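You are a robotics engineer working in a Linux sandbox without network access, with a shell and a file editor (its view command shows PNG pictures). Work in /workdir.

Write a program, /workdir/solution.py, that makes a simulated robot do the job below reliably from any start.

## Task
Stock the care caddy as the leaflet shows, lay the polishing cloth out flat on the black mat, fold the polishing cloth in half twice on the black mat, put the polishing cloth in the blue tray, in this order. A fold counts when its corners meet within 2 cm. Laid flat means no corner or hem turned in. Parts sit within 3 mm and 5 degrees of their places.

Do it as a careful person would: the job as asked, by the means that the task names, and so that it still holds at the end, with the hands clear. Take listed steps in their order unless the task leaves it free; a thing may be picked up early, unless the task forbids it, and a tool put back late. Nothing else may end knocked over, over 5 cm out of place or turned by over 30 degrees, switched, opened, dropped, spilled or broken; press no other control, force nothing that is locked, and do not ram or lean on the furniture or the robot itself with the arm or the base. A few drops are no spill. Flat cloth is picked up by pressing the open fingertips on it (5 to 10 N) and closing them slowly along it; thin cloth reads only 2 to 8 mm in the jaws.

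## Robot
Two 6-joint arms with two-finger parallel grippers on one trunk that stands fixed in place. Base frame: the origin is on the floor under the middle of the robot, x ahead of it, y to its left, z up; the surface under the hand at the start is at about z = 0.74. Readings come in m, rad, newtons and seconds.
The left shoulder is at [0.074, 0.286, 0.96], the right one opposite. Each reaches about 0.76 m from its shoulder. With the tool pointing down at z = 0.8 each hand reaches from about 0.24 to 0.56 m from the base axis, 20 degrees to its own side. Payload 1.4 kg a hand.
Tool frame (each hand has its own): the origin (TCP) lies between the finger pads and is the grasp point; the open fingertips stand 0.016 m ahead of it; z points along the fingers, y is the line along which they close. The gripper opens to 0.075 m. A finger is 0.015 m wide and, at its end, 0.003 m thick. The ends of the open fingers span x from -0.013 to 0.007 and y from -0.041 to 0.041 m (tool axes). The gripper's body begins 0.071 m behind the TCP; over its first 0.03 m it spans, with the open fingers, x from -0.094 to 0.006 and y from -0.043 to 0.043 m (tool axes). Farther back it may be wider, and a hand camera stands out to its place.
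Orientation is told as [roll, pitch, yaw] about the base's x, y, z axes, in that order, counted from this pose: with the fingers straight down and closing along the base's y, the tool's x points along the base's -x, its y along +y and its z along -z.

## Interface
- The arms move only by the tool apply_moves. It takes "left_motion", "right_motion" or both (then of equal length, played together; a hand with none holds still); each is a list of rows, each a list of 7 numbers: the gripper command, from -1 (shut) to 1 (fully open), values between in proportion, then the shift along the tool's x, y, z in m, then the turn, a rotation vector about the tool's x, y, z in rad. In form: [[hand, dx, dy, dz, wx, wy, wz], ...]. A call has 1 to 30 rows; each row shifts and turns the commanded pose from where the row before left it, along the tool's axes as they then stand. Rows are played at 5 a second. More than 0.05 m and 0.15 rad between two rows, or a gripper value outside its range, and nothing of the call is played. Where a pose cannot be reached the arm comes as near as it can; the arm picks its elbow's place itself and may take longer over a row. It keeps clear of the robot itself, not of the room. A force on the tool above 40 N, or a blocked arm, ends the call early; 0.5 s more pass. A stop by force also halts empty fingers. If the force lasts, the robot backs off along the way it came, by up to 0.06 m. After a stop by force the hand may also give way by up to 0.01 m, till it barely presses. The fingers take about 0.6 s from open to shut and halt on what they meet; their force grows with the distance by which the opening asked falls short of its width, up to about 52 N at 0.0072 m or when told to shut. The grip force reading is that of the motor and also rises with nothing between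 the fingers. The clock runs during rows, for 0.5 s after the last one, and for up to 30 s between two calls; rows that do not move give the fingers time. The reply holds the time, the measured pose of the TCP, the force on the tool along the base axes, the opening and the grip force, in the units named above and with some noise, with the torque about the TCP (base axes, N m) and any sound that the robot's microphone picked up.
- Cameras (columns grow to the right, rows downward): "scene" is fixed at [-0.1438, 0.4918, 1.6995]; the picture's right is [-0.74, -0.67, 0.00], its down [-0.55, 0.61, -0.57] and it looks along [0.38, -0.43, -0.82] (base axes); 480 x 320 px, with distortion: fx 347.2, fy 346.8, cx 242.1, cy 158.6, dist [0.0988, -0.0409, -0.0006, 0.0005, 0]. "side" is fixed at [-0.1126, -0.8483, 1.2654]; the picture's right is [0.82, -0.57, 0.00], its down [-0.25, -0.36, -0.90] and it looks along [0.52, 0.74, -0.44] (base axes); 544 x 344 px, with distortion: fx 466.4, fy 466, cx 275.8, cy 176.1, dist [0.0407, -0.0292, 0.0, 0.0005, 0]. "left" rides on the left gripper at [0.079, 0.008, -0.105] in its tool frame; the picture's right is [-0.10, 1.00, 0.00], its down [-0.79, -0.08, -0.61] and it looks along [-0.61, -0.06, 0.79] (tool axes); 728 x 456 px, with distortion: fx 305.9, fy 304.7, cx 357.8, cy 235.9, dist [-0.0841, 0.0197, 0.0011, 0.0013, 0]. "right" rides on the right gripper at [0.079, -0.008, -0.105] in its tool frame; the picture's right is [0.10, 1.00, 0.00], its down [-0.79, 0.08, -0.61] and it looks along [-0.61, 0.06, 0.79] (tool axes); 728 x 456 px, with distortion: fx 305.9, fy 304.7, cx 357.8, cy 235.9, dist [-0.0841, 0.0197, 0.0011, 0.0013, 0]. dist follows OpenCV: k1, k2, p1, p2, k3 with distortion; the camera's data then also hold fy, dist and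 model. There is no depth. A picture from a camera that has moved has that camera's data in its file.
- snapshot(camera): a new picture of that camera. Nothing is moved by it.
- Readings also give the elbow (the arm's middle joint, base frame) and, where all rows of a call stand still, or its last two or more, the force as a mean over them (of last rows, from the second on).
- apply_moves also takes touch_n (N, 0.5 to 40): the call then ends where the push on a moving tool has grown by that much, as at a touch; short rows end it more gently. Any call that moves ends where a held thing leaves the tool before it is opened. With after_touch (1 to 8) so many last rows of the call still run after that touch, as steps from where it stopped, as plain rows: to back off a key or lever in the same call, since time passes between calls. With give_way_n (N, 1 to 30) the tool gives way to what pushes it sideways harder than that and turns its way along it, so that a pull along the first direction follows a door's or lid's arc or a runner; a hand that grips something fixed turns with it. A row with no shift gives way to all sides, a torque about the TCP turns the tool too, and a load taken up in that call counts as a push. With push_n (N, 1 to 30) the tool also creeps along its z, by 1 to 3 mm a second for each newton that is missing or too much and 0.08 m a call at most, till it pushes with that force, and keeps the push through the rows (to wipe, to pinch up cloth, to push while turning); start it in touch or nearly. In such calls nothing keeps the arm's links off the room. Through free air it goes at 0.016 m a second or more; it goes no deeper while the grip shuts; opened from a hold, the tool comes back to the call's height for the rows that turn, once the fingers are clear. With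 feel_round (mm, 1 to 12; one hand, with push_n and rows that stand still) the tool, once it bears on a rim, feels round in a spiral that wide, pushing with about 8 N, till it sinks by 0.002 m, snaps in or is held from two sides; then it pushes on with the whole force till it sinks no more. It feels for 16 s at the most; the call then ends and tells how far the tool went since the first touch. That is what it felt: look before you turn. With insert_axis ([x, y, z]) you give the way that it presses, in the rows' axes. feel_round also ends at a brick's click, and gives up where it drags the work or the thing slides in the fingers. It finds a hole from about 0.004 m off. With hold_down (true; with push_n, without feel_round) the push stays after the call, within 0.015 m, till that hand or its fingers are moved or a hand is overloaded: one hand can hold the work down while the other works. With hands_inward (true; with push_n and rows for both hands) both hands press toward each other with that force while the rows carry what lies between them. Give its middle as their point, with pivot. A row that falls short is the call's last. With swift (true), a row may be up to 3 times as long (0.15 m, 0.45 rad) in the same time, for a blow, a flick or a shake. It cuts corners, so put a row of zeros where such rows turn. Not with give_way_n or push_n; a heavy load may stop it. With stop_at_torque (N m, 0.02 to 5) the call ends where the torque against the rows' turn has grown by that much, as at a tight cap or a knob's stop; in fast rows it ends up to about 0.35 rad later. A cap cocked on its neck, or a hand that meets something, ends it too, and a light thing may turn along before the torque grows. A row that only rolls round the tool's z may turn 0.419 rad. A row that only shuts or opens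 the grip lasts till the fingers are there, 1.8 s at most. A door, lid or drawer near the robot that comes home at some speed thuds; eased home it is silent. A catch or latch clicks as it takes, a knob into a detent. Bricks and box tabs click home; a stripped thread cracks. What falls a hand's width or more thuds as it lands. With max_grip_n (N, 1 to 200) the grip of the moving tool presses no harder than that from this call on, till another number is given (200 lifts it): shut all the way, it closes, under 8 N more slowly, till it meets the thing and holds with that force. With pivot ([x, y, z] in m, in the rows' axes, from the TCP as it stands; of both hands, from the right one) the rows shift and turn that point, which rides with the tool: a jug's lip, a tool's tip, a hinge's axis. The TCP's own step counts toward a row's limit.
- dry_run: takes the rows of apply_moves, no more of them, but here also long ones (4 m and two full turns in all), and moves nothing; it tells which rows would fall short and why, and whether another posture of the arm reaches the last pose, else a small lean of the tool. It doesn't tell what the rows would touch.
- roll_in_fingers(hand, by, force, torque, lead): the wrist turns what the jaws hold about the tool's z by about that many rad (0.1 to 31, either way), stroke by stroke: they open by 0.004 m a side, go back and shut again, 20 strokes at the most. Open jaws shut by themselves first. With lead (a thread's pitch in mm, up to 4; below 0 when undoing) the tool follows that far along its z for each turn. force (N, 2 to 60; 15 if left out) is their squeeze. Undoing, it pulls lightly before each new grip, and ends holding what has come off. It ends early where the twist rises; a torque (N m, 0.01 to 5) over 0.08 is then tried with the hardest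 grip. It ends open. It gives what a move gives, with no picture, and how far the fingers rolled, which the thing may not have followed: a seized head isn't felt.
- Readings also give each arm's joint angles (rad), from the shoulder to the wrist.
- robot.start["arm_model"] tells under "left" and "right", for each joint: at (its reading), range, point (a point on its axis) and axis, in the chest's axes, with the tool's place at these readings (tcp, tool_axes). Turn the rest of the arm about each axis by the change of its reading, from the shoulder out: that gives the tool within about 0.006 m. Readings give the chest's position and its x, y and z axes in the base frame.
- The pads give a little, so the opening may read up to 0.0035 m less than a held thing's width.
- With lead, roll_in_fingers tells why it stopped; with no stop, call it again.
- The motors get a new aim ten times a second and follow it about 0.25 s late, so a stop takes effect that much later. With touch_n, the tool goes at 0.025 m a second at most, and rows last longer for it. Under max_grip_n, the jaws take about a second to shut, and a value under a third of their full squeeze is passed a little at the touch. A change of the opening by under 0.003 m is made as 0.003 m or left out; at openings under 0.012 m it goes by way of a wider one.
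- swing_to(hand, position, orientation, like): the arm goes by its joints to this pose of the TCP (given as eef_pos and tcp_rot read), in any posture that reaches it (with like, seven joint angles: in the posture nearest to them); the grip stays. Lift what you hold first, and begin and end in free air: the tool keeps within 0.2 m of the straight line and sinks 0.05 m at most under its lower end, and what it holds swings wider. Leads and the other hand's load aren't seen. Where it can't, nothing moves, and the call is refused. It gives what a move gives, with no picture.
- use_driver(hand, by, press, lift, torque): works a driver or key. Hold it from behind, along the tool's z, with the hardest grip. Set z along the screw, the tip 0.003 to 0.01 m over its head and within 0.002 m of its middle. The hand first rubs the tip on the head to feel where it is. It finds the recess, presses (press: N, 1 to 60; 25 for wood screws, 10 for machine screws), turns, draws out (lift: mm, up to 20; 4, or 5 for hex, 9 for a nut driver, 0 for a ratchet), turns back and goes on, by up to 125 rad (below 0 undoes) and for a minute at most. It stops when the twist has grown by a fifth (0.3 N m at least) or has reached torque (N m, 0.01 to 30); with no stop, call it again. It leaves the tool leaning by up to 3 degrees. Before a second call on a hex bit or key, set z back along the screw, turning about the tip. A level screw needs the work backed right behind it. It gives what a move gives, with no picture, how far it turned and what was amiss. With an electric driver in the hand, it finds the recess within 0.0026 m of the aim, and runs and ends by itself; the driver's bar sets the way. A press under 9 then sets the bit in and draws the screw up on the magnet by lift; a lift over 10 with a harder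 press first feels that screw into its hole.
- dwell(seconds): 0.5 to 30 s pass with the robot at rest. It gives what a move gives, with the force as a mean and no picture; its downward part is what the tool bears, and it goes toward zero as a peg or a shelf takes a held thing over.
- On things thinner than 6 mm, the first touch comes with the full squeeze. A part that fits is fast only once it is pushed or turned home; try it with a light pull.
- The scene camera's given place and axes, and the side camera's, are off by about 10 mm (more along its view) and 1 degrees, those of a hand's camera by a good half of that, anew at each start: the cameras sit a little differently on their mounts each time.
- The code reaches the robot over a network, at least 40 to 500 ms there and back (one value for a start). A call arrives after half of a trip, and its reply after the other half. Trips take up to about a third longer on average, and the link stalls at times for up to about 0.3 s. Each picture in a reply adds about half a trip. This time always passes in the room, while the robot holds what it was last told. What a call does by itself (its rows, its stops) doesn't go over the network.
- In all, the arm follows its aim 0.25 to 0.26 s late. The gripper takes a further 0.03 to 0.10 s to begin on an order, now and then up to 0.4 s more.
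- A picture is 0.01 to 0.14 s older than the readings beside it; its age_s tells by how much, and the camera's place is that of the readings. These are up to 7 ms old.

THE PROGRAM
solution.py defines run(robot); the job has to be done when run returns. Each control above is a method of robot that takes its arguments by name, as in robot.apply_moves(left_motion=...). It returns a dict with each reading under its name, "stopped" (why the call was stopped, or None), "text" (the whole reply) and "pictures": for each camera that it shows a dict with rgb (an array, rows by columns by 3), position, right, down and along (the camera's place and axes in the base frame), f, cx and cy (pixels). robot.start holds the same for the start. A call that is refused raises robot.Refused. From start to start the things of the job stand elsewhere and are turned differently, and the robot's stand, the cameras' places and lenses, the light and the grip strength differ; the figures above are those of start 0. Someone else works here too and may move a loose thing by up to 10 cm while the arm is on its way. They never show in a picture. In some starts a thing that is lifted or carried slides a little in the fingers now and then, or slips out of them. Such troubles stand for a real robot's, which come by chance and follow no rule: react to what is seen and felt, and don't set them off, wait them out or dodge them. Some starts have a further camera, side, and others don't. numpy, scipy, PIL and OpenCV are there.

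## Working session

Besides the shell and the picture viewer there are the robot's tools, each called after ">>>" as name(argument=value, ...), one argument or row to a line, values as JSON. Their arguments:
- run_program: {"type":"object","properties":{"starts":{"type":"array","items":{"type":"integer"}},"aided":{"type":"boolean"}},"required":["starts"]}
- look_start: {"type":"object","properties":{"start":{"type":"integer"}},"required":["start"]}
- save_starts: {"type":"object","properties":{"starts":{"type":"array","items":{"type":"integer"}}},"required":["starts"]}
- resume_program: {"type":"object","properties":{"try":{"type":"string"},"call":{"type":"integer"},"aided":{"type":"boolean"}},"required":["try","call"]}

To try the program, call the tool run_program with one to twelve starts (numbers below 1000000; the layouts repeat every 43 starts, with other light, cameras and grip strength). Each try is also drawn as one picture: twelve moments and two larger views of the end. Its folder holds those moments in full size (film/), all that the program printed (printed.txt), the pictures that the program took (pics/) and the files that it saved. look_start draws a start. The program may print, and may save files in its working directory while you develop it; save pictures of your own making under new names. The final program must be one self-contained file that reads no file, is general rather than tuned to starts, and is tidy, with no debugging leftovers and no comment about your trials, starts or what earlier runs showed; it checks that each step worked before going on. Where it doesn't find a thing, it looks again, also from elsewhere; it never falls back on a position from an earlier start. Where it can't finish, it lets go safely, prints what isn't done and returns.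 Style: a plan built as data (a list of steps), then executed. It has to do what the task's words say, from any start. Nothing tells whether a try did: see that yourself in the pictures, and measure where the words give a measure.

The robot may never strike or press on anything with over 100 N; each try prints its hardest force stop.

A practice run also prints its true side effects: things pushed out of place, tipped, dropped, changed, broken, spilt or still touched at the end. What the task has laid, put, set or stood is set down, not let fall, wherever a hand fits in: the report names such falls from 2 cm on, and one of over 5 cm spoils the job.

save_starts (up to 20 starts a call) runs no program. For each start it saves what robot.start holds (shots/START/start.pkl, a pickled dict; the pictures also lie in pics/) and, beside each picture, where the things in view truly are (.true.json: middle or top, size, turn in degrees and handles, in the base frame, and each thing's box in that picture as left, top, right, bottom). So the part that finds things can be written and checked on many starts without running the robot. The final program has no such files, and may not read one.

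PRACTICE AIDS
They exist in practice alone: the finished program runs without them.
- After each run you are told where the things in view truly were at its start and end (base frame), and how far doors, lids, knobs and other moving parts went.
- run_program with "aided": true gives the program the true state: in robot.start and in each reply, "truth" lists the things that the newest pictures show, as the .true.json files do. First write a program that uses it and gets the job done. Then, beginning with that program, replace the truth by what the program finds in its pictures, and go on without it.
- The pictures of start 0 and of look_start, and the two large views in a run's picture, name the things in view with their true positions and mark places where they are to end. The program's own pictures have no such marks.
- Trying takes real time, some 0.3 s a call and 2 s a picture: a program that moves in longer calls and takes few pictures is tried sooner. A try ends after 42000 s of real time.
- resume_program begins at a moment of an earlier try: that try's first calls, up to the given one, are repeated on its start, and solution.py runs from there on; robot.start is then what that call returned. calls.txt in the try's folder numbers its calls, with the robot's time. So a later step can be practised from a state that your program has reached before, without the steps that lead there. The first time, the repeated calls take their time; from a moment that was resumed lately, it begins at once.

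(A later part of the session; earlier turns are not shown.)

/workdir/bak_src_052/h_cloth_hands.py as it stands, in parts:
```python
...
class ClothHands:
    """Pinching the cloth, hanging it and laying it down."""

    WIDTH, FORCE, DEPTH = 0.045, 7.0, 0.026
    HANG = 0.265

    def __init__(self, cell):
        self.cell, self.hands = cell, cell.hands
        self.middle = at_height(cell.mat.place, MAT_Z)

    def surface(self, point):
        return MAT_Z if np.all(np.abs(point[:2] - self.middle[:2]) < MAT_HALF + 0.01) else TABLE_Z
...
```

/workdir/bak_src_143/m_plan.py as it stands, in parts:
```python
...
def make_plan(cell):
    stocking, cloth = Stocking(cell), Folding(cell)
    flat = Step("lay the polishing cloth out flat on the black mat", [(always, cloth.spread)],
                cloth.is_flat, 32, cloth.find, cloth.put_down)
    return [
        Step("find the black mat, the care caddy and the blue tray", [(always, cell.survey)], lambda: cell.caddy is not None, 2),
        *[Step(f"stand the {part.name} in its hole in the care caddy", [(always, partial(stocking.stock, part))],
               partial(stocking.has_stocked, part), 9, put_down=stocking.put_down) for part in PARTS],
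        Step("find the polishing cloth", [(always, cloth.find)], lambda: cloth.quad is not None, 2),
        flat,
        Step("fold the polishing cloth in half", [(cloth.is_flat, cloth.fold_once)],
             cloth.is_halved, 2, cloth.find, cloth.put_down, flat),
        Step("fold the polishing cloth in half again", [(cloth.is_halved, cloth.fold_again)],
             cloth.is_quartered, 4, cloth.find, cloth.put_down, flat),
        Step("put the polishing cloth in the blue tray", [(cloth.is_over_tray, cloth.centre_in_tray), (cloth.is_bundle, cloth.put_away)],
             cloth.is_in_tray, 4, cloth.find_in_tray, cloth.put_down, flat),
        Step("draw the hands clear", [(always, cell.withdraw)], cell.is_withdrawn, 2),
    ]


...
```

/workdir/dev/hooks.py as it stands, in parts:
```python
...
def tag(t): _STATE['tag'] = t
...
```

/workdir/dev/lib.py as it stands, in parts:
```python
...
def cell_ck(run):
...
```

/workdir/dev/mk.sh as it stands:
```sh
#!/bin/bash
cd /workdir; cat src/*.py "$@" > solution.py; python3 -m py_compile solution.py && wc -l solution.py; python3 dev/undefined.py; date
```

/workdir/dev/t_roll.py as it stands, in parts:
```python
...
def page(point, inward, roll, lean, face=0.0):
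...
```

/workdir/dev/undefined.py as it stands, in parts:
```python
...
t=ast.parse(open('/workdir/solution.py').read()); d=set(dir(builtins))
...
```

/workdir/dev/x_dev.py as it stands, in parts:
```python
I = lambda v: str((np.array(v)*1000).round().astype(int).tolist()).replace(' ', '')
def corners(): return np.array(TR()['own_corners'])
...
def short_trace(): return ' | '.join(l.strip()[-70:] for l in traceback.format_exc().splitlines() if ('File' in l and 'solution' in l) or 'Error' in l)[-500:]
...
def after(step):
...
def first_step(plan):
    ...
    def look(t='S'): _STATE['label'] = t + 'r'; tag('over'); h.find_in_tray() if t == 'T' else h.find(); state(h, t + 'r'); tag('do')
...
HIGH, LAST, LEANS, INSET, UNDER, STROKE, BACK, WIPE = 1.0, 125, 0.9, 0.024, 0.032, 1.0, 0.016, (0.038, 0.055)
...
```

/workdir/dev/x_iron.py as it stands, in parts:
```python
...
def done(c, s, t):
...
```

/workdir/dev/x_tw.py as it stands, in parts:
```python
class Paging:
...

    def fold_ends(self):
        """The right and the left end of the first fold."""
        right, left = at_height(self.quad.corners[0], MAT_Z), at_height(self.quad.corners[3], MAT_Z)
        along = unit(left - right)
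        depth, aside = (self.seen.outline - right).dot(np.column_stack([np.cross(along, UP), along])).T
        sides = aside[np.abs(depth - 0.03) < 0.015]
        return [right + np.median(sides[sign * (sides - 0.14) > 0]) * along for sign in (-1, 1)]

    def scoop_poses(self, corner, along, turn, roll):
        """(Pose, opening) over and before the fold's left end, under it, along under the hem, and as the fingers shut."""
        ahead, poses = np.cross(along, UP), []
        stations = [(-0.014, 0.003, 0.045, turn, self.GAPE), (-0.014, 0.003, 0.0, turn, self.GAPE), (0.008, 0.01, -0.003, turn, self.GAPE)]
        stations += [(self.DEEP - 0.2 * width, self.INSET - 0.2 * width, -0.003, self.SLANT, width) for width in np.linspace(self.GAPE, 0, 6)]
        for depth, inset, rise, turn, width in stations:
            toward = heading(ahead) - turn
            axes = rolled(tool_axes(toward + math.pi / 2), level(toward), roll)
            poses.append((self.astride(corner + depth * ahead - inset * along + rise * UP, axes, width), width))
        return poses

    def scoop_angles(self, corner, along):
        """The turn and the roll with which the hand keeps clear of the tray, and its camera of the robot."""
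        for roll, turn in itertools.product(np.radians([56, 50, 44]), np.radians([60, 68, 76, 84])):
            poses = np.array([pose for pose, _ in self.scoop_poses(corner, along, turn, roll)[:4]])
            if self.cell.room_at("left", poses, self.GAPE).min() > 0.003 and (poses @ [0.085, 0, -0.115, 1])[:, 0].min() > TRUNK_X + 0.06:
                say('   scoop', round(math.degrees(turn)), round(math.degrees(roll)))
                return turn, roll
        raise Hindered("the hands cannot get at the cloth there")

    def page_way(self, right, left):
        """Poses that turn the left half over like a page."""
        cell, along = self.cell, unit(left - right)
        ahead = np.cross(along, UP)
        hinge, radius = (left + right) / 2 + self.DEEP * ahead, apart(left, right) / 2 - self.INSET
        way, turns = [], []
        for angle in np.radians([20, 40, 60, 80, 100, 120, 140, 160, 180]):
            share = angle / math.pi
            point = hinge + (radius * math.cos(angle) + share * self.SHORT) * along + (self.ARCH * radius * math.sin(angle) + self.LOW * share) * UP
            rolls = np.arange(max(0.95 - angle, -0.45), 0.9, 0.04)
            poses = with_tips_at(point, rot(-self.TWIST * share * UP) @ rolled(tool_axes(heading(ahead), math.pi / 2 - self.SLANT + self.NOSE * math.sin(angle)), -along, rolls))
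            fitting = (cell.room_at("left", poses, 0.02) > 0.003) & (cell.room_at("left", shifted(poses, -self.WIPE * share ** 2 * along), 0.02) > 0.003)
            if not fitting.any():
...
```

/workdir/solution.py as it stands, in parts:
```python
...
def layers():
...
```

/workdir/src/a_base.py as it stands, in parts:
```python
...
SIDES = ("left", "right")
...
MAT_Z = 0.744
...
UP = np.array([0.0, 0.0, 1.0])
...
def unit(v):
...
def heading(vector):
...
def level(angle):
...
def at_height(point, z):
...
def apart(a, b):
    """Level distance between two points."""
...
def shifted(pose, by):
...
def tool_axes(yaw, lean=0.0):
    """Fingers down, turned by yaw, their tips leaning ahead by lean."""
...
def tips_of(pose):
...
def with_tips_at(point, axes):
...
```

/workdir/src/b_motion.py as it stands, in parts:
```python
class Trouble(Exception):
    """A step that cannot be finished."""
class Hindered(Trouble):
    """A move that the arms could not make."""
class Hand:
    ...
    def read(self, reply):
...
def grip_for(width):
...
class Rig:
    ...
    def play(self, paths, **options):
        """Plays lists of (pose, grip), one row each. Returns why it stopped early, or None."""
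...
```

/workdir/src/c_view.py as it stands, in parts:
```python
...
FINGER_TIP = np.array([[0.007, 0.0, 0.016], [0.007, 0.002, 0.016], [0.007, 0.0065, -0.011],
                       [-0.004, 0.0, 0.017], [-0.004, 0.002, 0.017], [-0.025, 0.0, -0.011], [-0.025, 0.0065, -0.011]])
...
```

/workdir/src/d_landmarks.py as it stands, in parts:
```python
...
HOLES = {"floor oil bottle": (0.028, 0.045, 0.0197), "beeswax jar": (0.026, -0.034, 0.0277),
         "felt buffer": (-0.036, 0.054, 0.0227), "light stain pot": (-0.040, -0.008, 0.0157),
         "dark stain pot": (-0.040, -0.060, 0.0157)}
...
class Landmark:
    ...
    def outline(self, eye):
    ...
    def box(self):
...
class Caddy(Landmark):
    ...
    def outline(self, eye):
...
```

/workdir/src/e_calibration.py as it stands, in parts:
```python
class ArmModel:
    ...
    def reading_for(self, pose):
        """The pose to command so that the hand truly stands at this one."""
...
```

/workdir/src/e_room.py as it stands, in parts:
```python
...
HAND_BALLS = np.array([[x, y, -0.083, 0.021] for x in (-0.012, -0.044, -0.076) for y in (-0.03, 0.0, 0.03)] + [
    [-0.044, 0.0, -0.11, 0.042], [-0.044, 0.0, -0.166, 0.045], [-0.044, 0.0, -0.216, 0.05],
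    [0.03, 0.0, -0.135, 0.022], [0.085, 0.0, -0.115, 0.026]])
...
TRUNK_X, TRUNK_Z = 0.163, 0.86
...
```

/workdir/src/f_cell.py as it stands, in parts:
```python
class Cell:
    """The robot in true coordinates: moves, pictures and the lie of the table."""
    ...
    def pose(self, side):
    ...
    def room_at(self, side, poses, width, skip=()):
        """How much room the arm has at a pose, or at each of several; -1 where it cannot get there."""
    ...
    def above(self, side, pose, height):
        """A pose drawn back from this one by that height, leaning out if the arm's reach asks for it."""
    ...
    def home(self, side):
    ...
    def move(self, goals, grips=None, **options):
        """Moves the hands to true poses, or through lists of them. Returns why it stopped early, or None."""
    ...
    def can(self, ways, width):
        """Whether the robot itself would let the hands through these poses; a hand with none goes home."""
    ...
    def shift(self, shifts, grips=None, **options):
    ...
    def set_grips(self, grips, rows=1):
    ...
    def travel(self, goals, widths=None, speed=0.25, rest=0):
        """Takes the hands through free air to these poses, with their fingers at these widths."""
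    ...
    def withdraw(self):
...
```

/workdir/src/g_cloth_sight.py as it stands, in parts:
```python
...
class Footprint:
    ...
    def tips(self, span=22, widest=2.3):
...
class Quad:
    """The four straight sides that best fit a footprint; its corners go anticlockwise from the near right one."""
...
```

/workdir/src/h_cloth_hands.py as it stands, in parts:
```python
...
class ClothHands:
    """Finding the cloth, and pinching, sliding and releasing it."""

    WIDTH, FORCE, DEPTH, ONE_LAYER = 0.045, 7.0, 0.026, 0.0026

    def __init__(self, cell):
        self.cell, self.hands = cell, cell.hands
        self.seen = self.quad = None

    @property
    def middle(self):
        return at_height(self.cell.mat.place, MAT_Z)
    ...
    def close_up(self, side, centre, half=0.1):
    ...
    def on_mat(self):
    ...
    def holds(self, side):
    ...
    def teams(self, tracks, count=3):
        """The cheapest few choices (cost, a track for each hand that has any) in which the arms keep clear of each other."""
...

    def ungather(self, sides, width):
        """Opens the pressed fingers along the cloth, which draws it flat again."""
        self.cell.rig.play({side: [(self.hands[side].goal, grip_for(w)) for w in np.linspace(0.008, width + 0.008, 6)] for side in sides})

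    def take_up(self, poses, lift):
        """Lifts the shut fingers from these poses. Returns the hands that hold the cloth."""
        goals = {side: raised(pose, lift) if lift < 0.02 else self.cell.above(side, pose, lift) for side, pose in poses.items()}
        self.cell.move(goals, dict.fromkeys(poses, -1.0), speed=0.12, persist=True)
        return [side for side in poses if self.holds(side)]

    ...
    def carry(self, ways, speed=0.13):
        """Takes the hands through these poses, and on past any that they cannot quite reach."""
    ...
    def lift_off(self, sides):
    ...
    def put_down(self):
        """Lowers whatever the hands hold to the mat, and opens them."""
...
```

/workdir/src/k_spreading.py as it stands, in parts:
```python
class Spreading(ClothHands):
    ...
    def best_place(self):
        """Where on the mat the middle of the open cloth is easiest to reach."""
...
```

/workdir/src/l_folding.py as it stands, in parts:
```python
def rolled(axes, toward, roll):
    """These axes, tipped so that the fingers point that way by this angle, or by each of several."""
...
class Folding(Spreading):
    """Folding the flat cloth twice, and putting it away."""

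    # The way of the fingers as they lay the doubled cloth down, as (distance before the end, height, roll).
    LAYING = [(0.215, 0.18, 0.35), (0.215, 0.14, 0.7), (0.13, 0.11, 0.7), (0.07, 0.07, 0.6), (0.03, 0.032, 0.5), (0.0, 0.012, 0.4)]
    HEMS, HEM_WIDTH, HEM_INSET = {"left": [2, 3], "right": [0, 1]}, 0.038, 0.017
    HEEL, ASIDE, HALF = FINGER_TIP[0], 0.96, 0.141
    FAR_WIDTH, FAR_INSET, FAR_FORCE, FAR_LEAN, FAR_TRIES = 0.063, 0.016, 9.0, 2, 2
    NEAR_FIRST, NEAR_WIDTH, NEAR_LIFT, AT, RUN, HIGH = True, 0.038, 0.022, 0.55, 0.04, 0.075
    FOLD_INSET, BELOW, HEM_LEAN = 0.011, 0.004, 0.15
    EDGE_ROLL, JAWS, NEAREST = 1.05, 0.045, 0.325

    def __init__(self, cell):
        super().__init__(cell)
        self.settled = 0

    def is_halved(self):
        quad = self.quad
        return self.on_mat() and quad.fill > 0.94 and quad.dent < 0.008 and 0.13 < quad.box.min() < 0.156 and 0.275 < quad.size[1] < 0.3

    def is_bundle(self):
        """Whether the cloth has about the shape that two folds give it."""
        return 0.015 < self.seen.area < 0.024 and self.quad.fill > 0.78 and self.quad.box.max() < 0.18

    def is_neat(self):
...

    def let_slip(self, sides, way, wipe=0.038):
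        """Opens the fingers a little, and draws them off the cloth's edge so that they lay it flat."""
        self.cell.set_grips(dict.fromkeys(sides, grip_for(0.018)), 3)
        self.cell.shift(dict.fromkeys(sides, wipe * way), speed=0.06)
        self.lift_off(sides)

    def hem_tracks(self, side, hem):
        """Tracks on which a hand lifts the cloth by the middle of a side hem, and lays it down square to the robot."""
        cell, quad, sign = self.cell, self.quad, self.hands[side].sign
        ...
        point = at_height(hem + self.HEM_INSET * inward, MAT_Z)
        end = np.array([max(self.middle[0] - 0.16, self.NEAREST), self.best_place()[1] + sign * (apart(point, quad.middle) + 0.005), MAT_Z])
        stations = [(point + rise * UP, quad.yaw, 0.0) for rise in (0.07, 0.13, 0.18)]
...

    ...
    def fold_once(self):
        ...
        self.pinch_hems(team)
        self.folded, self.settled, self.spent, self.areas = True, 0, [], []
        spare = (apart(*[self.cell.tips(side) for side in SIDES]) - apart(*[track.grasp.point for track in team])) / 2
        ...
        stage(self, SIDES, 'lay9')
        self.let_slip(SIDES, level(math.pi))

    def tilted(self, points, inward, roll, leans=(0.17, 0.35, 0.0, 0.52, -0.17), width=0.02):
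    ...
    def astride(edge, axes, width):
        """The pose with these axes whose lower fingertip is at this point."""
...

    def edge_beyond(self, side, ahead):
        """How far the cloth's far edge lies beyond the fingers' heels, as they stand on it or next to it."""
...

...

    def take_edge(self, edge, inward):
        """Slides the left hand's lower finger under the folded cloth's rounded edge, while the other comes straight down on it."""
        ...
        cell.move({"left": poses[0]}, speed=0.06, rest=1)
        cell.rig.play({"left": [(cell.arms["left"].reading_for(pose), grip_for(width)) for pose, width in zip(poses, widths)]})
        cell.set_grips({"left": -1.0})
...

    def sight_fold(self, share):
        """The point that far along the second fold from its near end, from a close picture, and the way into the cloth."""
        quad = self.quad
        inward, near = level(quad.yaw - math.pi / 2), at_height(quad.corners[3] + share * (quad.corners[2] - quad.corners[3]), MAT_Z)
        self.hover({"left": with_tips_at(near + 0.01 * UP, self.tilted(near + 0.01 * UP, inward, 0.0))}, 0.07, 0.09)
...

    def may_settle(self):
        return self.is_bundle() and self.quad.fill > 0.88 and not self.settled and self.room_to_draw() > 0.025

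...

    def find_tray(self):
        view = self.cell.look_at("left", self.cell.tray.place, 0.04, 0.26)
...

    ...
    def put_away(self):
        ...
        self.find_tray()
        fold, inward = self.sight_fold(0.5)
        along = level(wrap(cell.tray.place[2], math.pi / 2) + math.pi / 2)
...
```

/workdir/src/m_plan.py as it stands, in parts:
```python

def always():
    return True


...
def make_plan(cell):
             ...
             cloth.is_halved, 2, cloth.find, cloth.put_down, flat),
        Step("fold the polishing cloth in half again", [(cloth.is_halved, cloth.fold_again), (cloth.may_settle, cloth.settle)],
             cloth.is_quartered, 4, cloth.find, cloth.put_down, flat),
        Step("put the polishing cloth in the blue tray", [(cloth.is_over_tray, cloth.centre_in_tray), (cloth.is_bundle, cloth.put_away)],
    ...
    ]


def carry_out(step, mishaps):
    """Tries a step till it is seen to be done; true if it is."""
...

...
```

View /workdir/view/a.png

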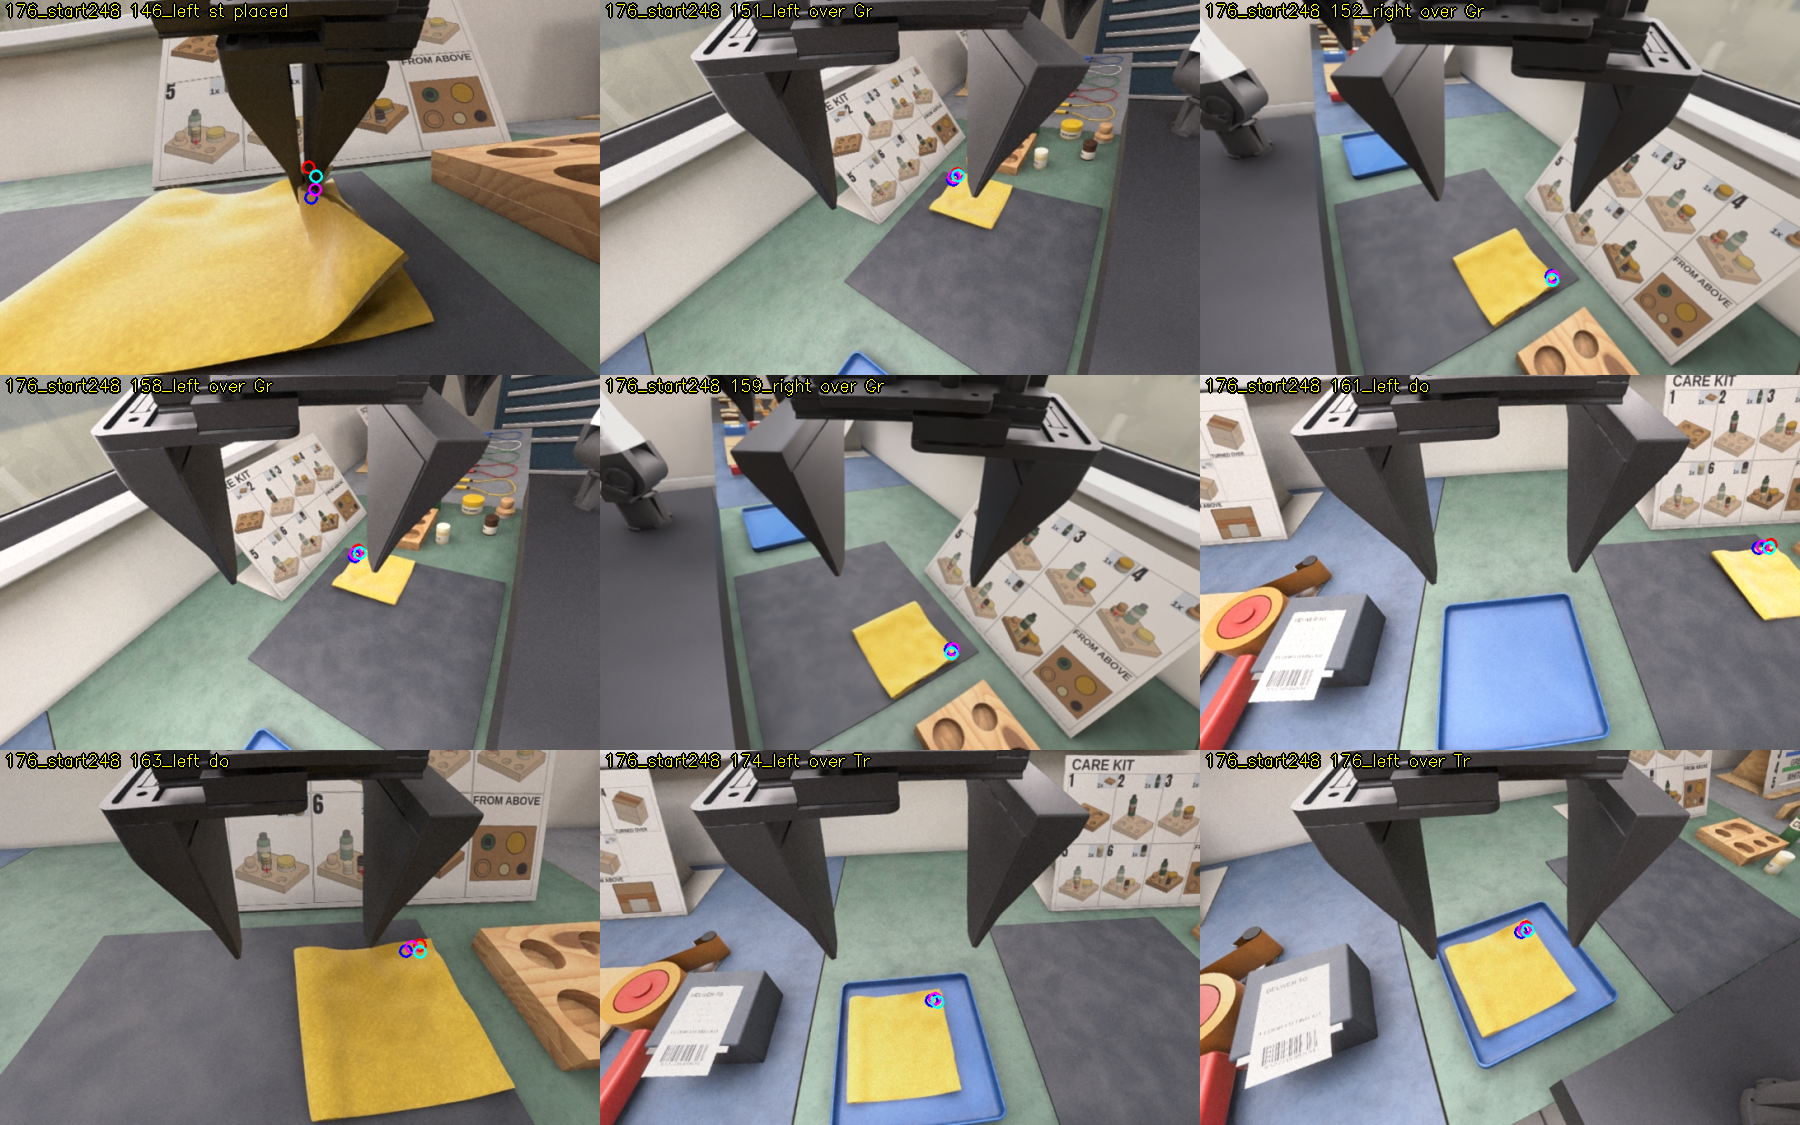

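```bash
cd /workdir && cp -r src bak_src_176 && python3 - <<'E'
import re
s=open('src/l_folding.py').read()
def cut(s,a,b): i=s.index(a); j=s.index(b); return s[:i]+s[j:]
s=s.replace('''    HEEL, ASIDE, HALF = FINGER_TIP[0], 0.96, 0.141
    FAR_WIDTH, FAR_INSET, FAR_FORCE, FAR_LEAN, FAR_TRIES = 0.063, 0.016, 9.0, 2, 2
    NEAR_FIRST, NEAR_WIDTH, NEAR_LIFT, AT, RUN, HIGH = True, 0.038, 0.022, 0.55, 0.04, 0.075
    FOLD_INSET, BELOW, HEM_LEAN = 0.011, 0.004, 0.15
    EDGE_ROLL, JAWS, NEAREST = 1.05, 0.045, 0.325

    def __init__(self, cell):
        super().__init__(cell)
        self.settled = 0

''','''    HEM_LEAN, FOLD_X = 0.15, 0.365
    # The hand that turns a half over: its place from the fold and from the hem, its opening, its heading, and how far it wipes.
    PAGE_DEPTH, PAGE_INSET, PAGE_WIDTH, PAGE_TURN, PAGE_WIPE = 0.085, 0.019, 0.032, 0.92, 0.034
    EDGE_ROLL, JAWS = 1.05, 0.045

''')
s=s.replace("max(self.middle[0] - 0.16, self.NEAREST)","max(self.middle[0] - 0.15, self.FOLD_X)")
s=s.replace("self.folded, self.settled, self.spent, self.areas = True, 0, [], []","self.folded, self.spent, self.areas = True, [], []")
s=cut(s,"    def let_slip","    def hem_tracks")
s=s.replace('''        self.let_slip(SIDES, level(math.pi))
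''','''        self.cell.set_grips(dict.fromkeys(SIDES, grip_for(0.018)), 3)
        self.cell.shift(dict.fromkeys(SIDES, 0.038 * level(math.pi)), speed=0.06)
        self.lift_off(SIDES)
''')
i=s.index("    def edge_beyond"); j=s.index("    def take_edge")
s=s[:i]+'''    def fold_ends(self):
        """The right and the left end of the first fold."""
        right, left = [at_height(corner, MAT_Z) for corner in self.quad.corners[[0, 3]]]
        along = unit(left - right)
        depth, aside = (self.seen.outline - right).dot(np.column_stack([np.cross(along, UP), along])).T
        hems = aside[np.abs(depth - 0.04) < 0.025]
        return [right + np.median(hems[sign * (hems - 0.14) > 0]) * along for sign in (-1, 1)]

    def sight_end(self, end, ahead, inward):
        """An end of the first fold from a close picture, or None if it is not in view."""
        cloth = self.close_up("left", end + 0.03 * (ahead + inward), 0.09)
        depth, inset = (cloth.outline[cloth.free] - end).dot(np.column_stack([ahead, inward])).T
        fold, hem = (np.abs(inset - 0.03) < 0.012) & (np.abs(depth) < 0.02), (np.abs(depth - 0.04) < 0.025) & (np.abs(inset) < 0.02)
        say('   end', fold.sum(), hem.sum(), *([I(np.median(depth[fold])), I(np.median(inset[hem]))] if min(fold.sum(), hem.sum()) >= 8 else []))
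        return end + np.median(depth[fold]) * ahead + np.median(inset[hem]) * inward if min(fold.sum(), hem.sum()) >= 8 else None

    def scoop_way(self, end, ahead, turn, roll):
        """(Pose, opening) over the fold's left end, before it, under it, farther on under the hem, and as the fingers shut."""
        inward, wide, way = np.cross(ahead, UP), self.PAGE_WIDTH, []
        stations = [(-0.014, 0.003, 0.045, turn, wide), (-0.014, 0.003, 0.0, turn, wide), (0.008, 0.01, -0.003, turn, wide)]
        stations += [(self.PAGE_DEPTH - 0.2 * width, self.PAGE_INSET - 0.2 * width, -0.003, self.PAGE_TURN, width) for width in np.linspace(wide, 0, 6)]
        for depth, inset, rise, turn, width in stations:
            toward = heading(ahead) - turn
            axes = rolled(tool_axes(toward + math.pi / 2), level(toward), roll)
            way.append((self.astride(end + depth * ahead + inset * inward + rise * UP, axes, width), width))
        return way

    def scoop_angles(self, end, ahead):
        """The turn and the roll at which the hand keeps clear of the tray, and its camera clear of the robot."""
        for roll, turn in itertools.product(np.radians([56, 50, 44, 38]), np.radians([60, 68, 76, 84, 92])):
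            poses = np.array([pose for pose, _ in self.scoop_way(end, ahead, turn, roll)[:4]])
            if self.cell.room_at("left", poses, self.PAGE_WIDTH).min() > 0.003 and (poses @ [*HAND_BALLS[-1, :3], 1])[:, 0].min() > TRUNK_X + 0.06:
                say('   scoop', round(math.degrees(turn)), round(math.degrees(roll)))
                return turn, roll
        raise Hindered("the hands cannot get at the cloth there")

    def take_hem(self, end, ahead):
        """Slides the left hand's lower finger in under the fold and on under the hem, so that it shuts on both layers."""
        cell, angles = self.cell, self.scoop_angles(end, ahead)
        cell.travel({"left": self.scoop_way(end, ahead, *angles)[0][0], "right": cell.home("right")}, {"left": self.PAGE_WIDTH}, rest=1)
        tag('st over')
        end = self.sight_end(end, ahead, np.cross(ahead, UP))
        tag('do')
        if end is None:
            raise Hindered("the cloth is not where it was seen")
        (over, _), (before, _), (under, _), *shutting = self.scoop_way(end, ahead, *angles)
        cell.move({"left": [over, before]}, speed=0.12, rest=1)
        say('   before', I(cell.tips('left') - tips_of(before)), self.hands['left'].force.round(1))
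        cell.move({"left": [under, shutting[0][0]]}, speed=0.06, rest=1)
        say('   in', I(cell.tips('left') - tips_of(shutting[0][0])), self.hands['left'].force.round(1))
        self.shut_along(shutting, cell.above("left", shutting[0][0], 0.05))

    def shut_along(self, way, back):
        """Takes the left hand through these (pose, opening) and shuts it; with nothing in it, it opens and goes back."""
        cell = self.cell
        cell.rig.play({"left": [(cell.arms["left"].reading_for(pose), grip_for(width)) for pose, width in way]})
        cell.set_grips({"left": -1.0})
        say('   shut', I(cell.tips('left') - tips_of(way[-1][0])), self.hands['left'].force.round(1), 'w', I(10 * self.hands['left'].width))
        if not self.holds("left"):
            cell.move({"left": back}, {"left": grip_for(way[0][1])})
            raise Hindered("the cloth's edge did not come between the fingers")

    def page_way(self, right, left):
        """Poses on an arch from the fold's left end to its right one, rolled over with the cloth as far as the arm can."""
        cell, along, way = self.cell, unit(left - right), []
        ahead, radius = np.cross(along, UP), apart(left, right) / 2 - self.PAGE_INSET
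        for angle in np.radians(np.arange(20, 181, 20)):
            share = angle / math.pi
            point = (left + right) / 2 + [self.PAGE_DEPTH, radius * math.cos(angle) + 0.006 * share, 0.8 * radius * math.sin(angle) + 0.019 * share] @ np.array([ahead, along, UP])
            rolls = np.arange(max(0.95 - angle, -0.45), 0.9, 0.04)
            poses = with_tips_at(point, rolled(tool_axes(heading(ahead), math.pi / 2 - self.PAGE_TURN), -along, rolls))
            fitting = np.all([cell.room_at("left", shifted(poses, -run * along), 0.02) > 0.003 for run in (0, self.PAGE_WIPE * share ** 2)], axis=0)
            if not fitting.any():
                raise Hindered("the hands cannot get at the cloth there")
            way.append(poses[np.argmax(fitting)])
        say('   lean', round(math.degrees(rolls[np.argmax(fitting)])))
        return way

    def fold_again(self):
        """The left hand takes the halved cloth by its left hems, and turns that half over like a page."""
        cell, (right, left) = self.cell, self.fold_ends()
        along = unit(left - right)
        ahead, way = np.cross(along, UP), self.page_way(right, left)
        begin_try(self, right, left)
        self.take_hem(left, ahead)
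        stage(self, ['left'], 'shut')
        self.carry({"left": way[:-2]}, 0.12)
        tag('st page')
        end = self.sight_end(right, ahead, along)
        tag('do')
        way = [shifted(pose, np.zeros(3) if end is None else end - right) for pose in way[-2:]]
        self.carry({"left": way}, 0.12)
        stage(self, ['left'], 'placed')
        cell.set_grips({"left": grip_for(0.018)}, 3)
        cell.move({"left": shifted(way[-1], -self.PAGE_WIPE * along - 0.005 * UP)}, speed=0.06)
        say('   wiped', I(cell.tips('left') - right), self.hands['left'].force.round(1))
        self.lift_off(["left"])

'''+s[j:]
i=s.index('''        cell.rig.play({"left": [(cell.arms["left"].reading_for(pose), grip_for(width)) for pose, width in zip(poses, widths)]})'''); j=s.index("    def sight_fold")
s=s[:i]+"        self.shut_along(list(zip(poses, widths)), over)\n\n"+s[j:]
s=cut(s,"    def may_settle","    def find_tray")
s=s.replace('''    def sight_fold(self, share):
        """The point that far along the second fold from its near end, from a close picture, and the way into the cloth."""''','''    def sight_fold(self):
        """The middle of the second fold from a close picture, and the way into the cloth."""''').replace("at_height(quad.corners[3] + share * (quad.corners[2] - quad.corners[3]), MAT_Z)","at_height(quad.corners[2:].mean(axis=0), MAT_Z)").replace("self.sight_fold(0.5)","self.sight_fold()")
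open('src/l_folding.py','w').write(s)

s=open('src/h_cloth_hands.py').read()
s=cut(s,"    def ungather","    def take_up")
s=s.replace("WIDTH, FORCE, DEPTH, ONE_LAYER = 0.045, 7.0, 0.026, 0.0026","WIDTH, FORCE, DEPTH = 0.045, 7.0, 0.026")
open('src/h_cloth_hands.py','w').write(s)

s=open('src/m_plan.py').read()
s=s.replace('''[(cloth.is_halved, cloth.fold_again), (cloth.may_settle, cloth.settle)],
             cloth.is_quartered, 4,''','''[(cloth.is_halved, cloth.fold_again)],
             cloth.is_quartered, 3,''')
i=s.index("def carry_out")
s=s[:i]+'''def carry_out(step, mishaps, deadline):
    """Tries a step till it is seen to be done; true if it is."""
    for attempt in range(step.tries):
        action = next((action for applies, action in step.actions if applies()), None)
        if step.done() or action is None or attempt and time.time() > deadline:
            break
        begin(step)
        try:
            action()
        except mishaps as mishap:
            print(f"{step.name}: {mishap}")
            say('MISHAP', mishap, short_trace() if not isinstance(mishap, Trouble) else '')
            step.put_down()
        tag('over')
        step.look()
        after(step)
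    return step.done()


def run(robot):
    cell = Cell(robot)
    plan, mishaps = make_plan(cell), (Trouble, robot.Refused, ValueError, IndexError)
    index, deadline = first_step(plan), time.time() + PATIENCE
    try:
        while index < len(plan):
            step = plan[index]
            if carry_out(step, mishaps, deadline):
                index += 1
            elif not step.fall_back:
                raise Trouble("a step could not be finished")
            elif time.time() < deadline:
                index = plan.index(step.fall_back)
                say('FALL BACK')
            else:
                print(f"Not done well enough, and no time to start over: {step.name}")
                index += 1
    except mishaps as mishap:
        print(f"Stopped, since {mishap}. Not done: " + "; ".join(step.name for step in plan[index:-1]))
        say('STOPPED', mishap, short_trace())
        with contextlib.suppress(*mishaps):
            plan[index].put_down()
            cell.withdraw()
'''
s=s.replace('''

def always():''','''

PATIENCE = 36000  # Seconds of real time for which a spoilt fold is started over.


def always():''',1)
open('src/m_plan.py','w').write(s)
E
grep -n "ONE_LAYER\|ungather\|let_slip\|FINGER_TIP\|self.folded\|self.spent\|self.areas" src/*.py | cut -c1-150
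cat > dev/x_w.py <<'E'
class Late(BaseException): pass
LIMIT, WATCH, LOOP = 4000, [], True
START = int(os.getcwd().split('start')[-1])
def clock():
    if time.time() - _STATE['t0'] > LIMIT: raise Late()
_begin = begin
def begin(step):
    if not step.name.endswith('again') and not step.name.startswith('put'): clock()
    _begin(step)
def pressed(h, sides):
    tag('x pressed'); c = h.cell; c.look(sides[0])
    _STATE['before'] = corners(), {s: c.pose(s) for s in sides}, {s: h.hands[s].force[2] for s in sides}; tag('do')
def begin_try(h, right, left): _STATE['flip'] = corners(), right, left
def flip_errors(over=True):
    k0, right, left = _STATE['flip']; k = corners()
    o = np.argsort(k0[:, 1]); top, low = [sorted(p, key=lambda i: k0[i, 2]) for p in (o[2:], o[:2])]
    along = unit((k0[top].mean(0) - k0[low].mean(0)) * [1, 1, 0]); B = np.array([np.cross(along, UP), along, UP])
    want = k0 - 2 * np.outer((k0 - k0.mean(0)) @ along, along) * over
    return f"top {I((k - want)[top] @ B.T)} bottom {I((k - k0)[low] @ B.T)}"
def stage(h, sides, name):
    c = h.cell
    if name in ('shut', 'placed'):
        tag('st ' + name); c.look('left'); tag('do'); k0, right, left = _STATE['flip']; over = name == 'placed'
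        say('   PAGE', name, flip_errors(over), 'tips', I(c.tips('left') - (right if over else left)), 'F', h.hands['left'].force.round(1))
    if name != 'hems': return
    tag('x shut'); c.look(sides[0]); tag('do'); k1, p1, f = _STATE['before']; k2 = corners(); ahead = level(h.quad.yaw)
    for s in sides:
        o = np.argsort(-h.hands[s].sign * k1[:, 1])[:2]; o = o[np.argsort(k1[o, 0])]; slid = (c.pose(s) - p1[s])[:3, 3]
        say('HEM', s[0], f"W {h.HEM_WIDTH*1000:.0f} F {f[s]:.1f} w {h.hands[s].width*1000:.1f} in {I(((k2 - k1)[o] - slid) @ ahead * [1, -1])} tails {I((k2[o] - c.tips(s)) @ ahead)} slid {I(slid[:2])} tilt {p1[s][2,1]*1000:.0f}")
_state0 = state
def state(h, t):
    if t[0] == 'G' and 'flip' in _STATE: say('   PAGE done', flip_errors()); del _STATE['flip']
    _state0(h, t)
    if t[0] in 'FGT': say('   VERDICT', t, 'ruffle', I(h.seen.ruffle), int({'F': _halved, 'G': _quartered, 'T': _in_tray}[t[0]](h)))
_halved, _quartered, _in_tray = Folding.is_halved, Folding.is_quartered, Folding.is_in_tray
if LOOP:
    Folding.is_halved = lambda h: h.on_mat() and h.quad.fill > 0.9 and 0.13 < h.quad.box.min() < 0.165 and 0.27 < h.quad.size[1] < 0.305
    Folding.is_quartered = lambda h: START % 2 == 1 and h.is_bundle() and h.quad.fill > 0.88
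    Folding.is_in_tray = lambda h: False
    _make = make_plan
    def make_plan(cell):
        plan = _make(cell); plan[-2].tries = 1; return plan
_run2 = _run
def _run(robot):
    try: _run2(robot)
    except Late: say('LATE')
E
cat > dev/t_q.py <<'E'
from lib import *
_STATE={}
def say(*a): print(*a,end=' ')
for r in '164_start254 151_start17 151_start7 151_start22 151_start2 151_start20 151_start18 151_start11 164_start240 151_start1 151_start15 151_start13 168_start248'.split():
    c=cell_ck(r); h=Folding(c); m=c.mat.place
    for n in HOLES: c.room.things.pop(n,None)
    print(f'{r:13s} {m[:2].round(2)}',end='')
    q=h.quad=Quad.__new__(Quad); q.yaw=0.05; q.middle=h.best_place()+[0,0,0.003]; q.corners=q.middle+0.2*level(q.yaw+np.radians([-135,-45,45,135]))
    tr={side: h.hem_tracks(side, q.corners[h.HEMS[side]].mean(axis=0)) for side in SIDES}; t=h.teams(tr,8)
    print(' F1',[len(v) for v in tr.values()],len(t), t and [round(math.degrees(math.acos(-p[2,2]))) for p in t[0][1][0].poses],end='')
    for xf,dy in ((0.34,0.01),(0.35,0),(0.36,-0.01)):
        y0=h.best_place()[1]+dy; R,L=np.array([xf,y0-0.145,MAT_Z]),np.array([xf,y0+0.145,MAT_Z])
        try: h.scoop_angles(L,level(0)); w=h.page_way(R,L)
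        except Hindered as e: print('NO',end='')
    print()
E
./py dev/t_q.py; dev/mk.sh dev/hooks.py dev/x_dev.py dev/x_w.py
```

```text
src/c_view.py:144:FINGER_TIP = np.array([[0.007, 0.0, 0.016], [0.007, 0.002, 0.016], [0.007, 0.0065, -0.011],
src/c_view.py:159:    solids = [finger_points(shape, width, sign) for shape in (FINGER_TIP, FINGER_ROOT) for sign in (-1, 1)]
src/e_calibration.py:28:        tips = frame(np.eye(3), FINGER_TIP[0])
src/j_stocking.py:25:        self.spent = {part: [] for part in PARTS}
src/j_stocking.py:391:        cell, side, spent = self.cell, self.SIDE, self.spent[part]
src/k_spreading.py:12:        self.spent, self.tried, self.areas, self.passed = [], [], [], set()
src/k_spreading.py:13:        self.folded = False
src/k_spreading.py:42:        tries = [(0.0, 0.038)] * self.folded + [(0.0, self.WIDTH), (0.008, self.WIDTH)]
src/k_spreading.py:43:        self.folded = False
src/k_spreading.py:116:        self.spent = [cell.tips(side) for side in SIDES]
src/k_spreading.py:139:        self.spent, self.areas = [], []
src/k_spreading.py:159:        stuck = len(self.areas) > 3 and max(self.areas[-3:]) < min(max(self.areas[:-3]) + 0.003, 0.06)
src/k_spreading.py:164:        if self.folded:
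src/k_spreading.py:177:        used = [sum(apart(grasp.point, point) < 0.05 for point in self.spent) for grasp in grasps if isinstance(grasp, Grasp)]
src/k_spreading.py:269:        self.areas.append(self.seen.area)
src/k_spreading.py:280:            self.spent += [grasp.point for grasp in grasps[:2]]
src/l_folding.py:99:        self.folded, self.spent, self.areas = True, [], []
164_start254  [ 0.34 -0.12] F1 [9, 9] 8 [9, 9, 9, 9, 32, 41, 41, 35, 30, 24]3049 solution.py
undefined: []
unknown self attrs: ['HEEL', '__dict__', 'edge_beyond', 'mem']
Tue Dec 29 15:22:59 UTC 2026Traceback (most recent call last):
  File "/workdir/dev/t_q.py", line 13, in <module>
    try: h.scoop_angles(L,level(0)); w=h.page_way(R,L)
         ~~~~~~~~~~~~~~^^^^^^^^^^^^
  File "/workdir/src/l_folding.py", line 155, in scoop_angles
    say('   scoop', round(math.degrees(turn)), round(math.degrees(roll)))
    ^^^
NameError: name 'say' is not defined
```

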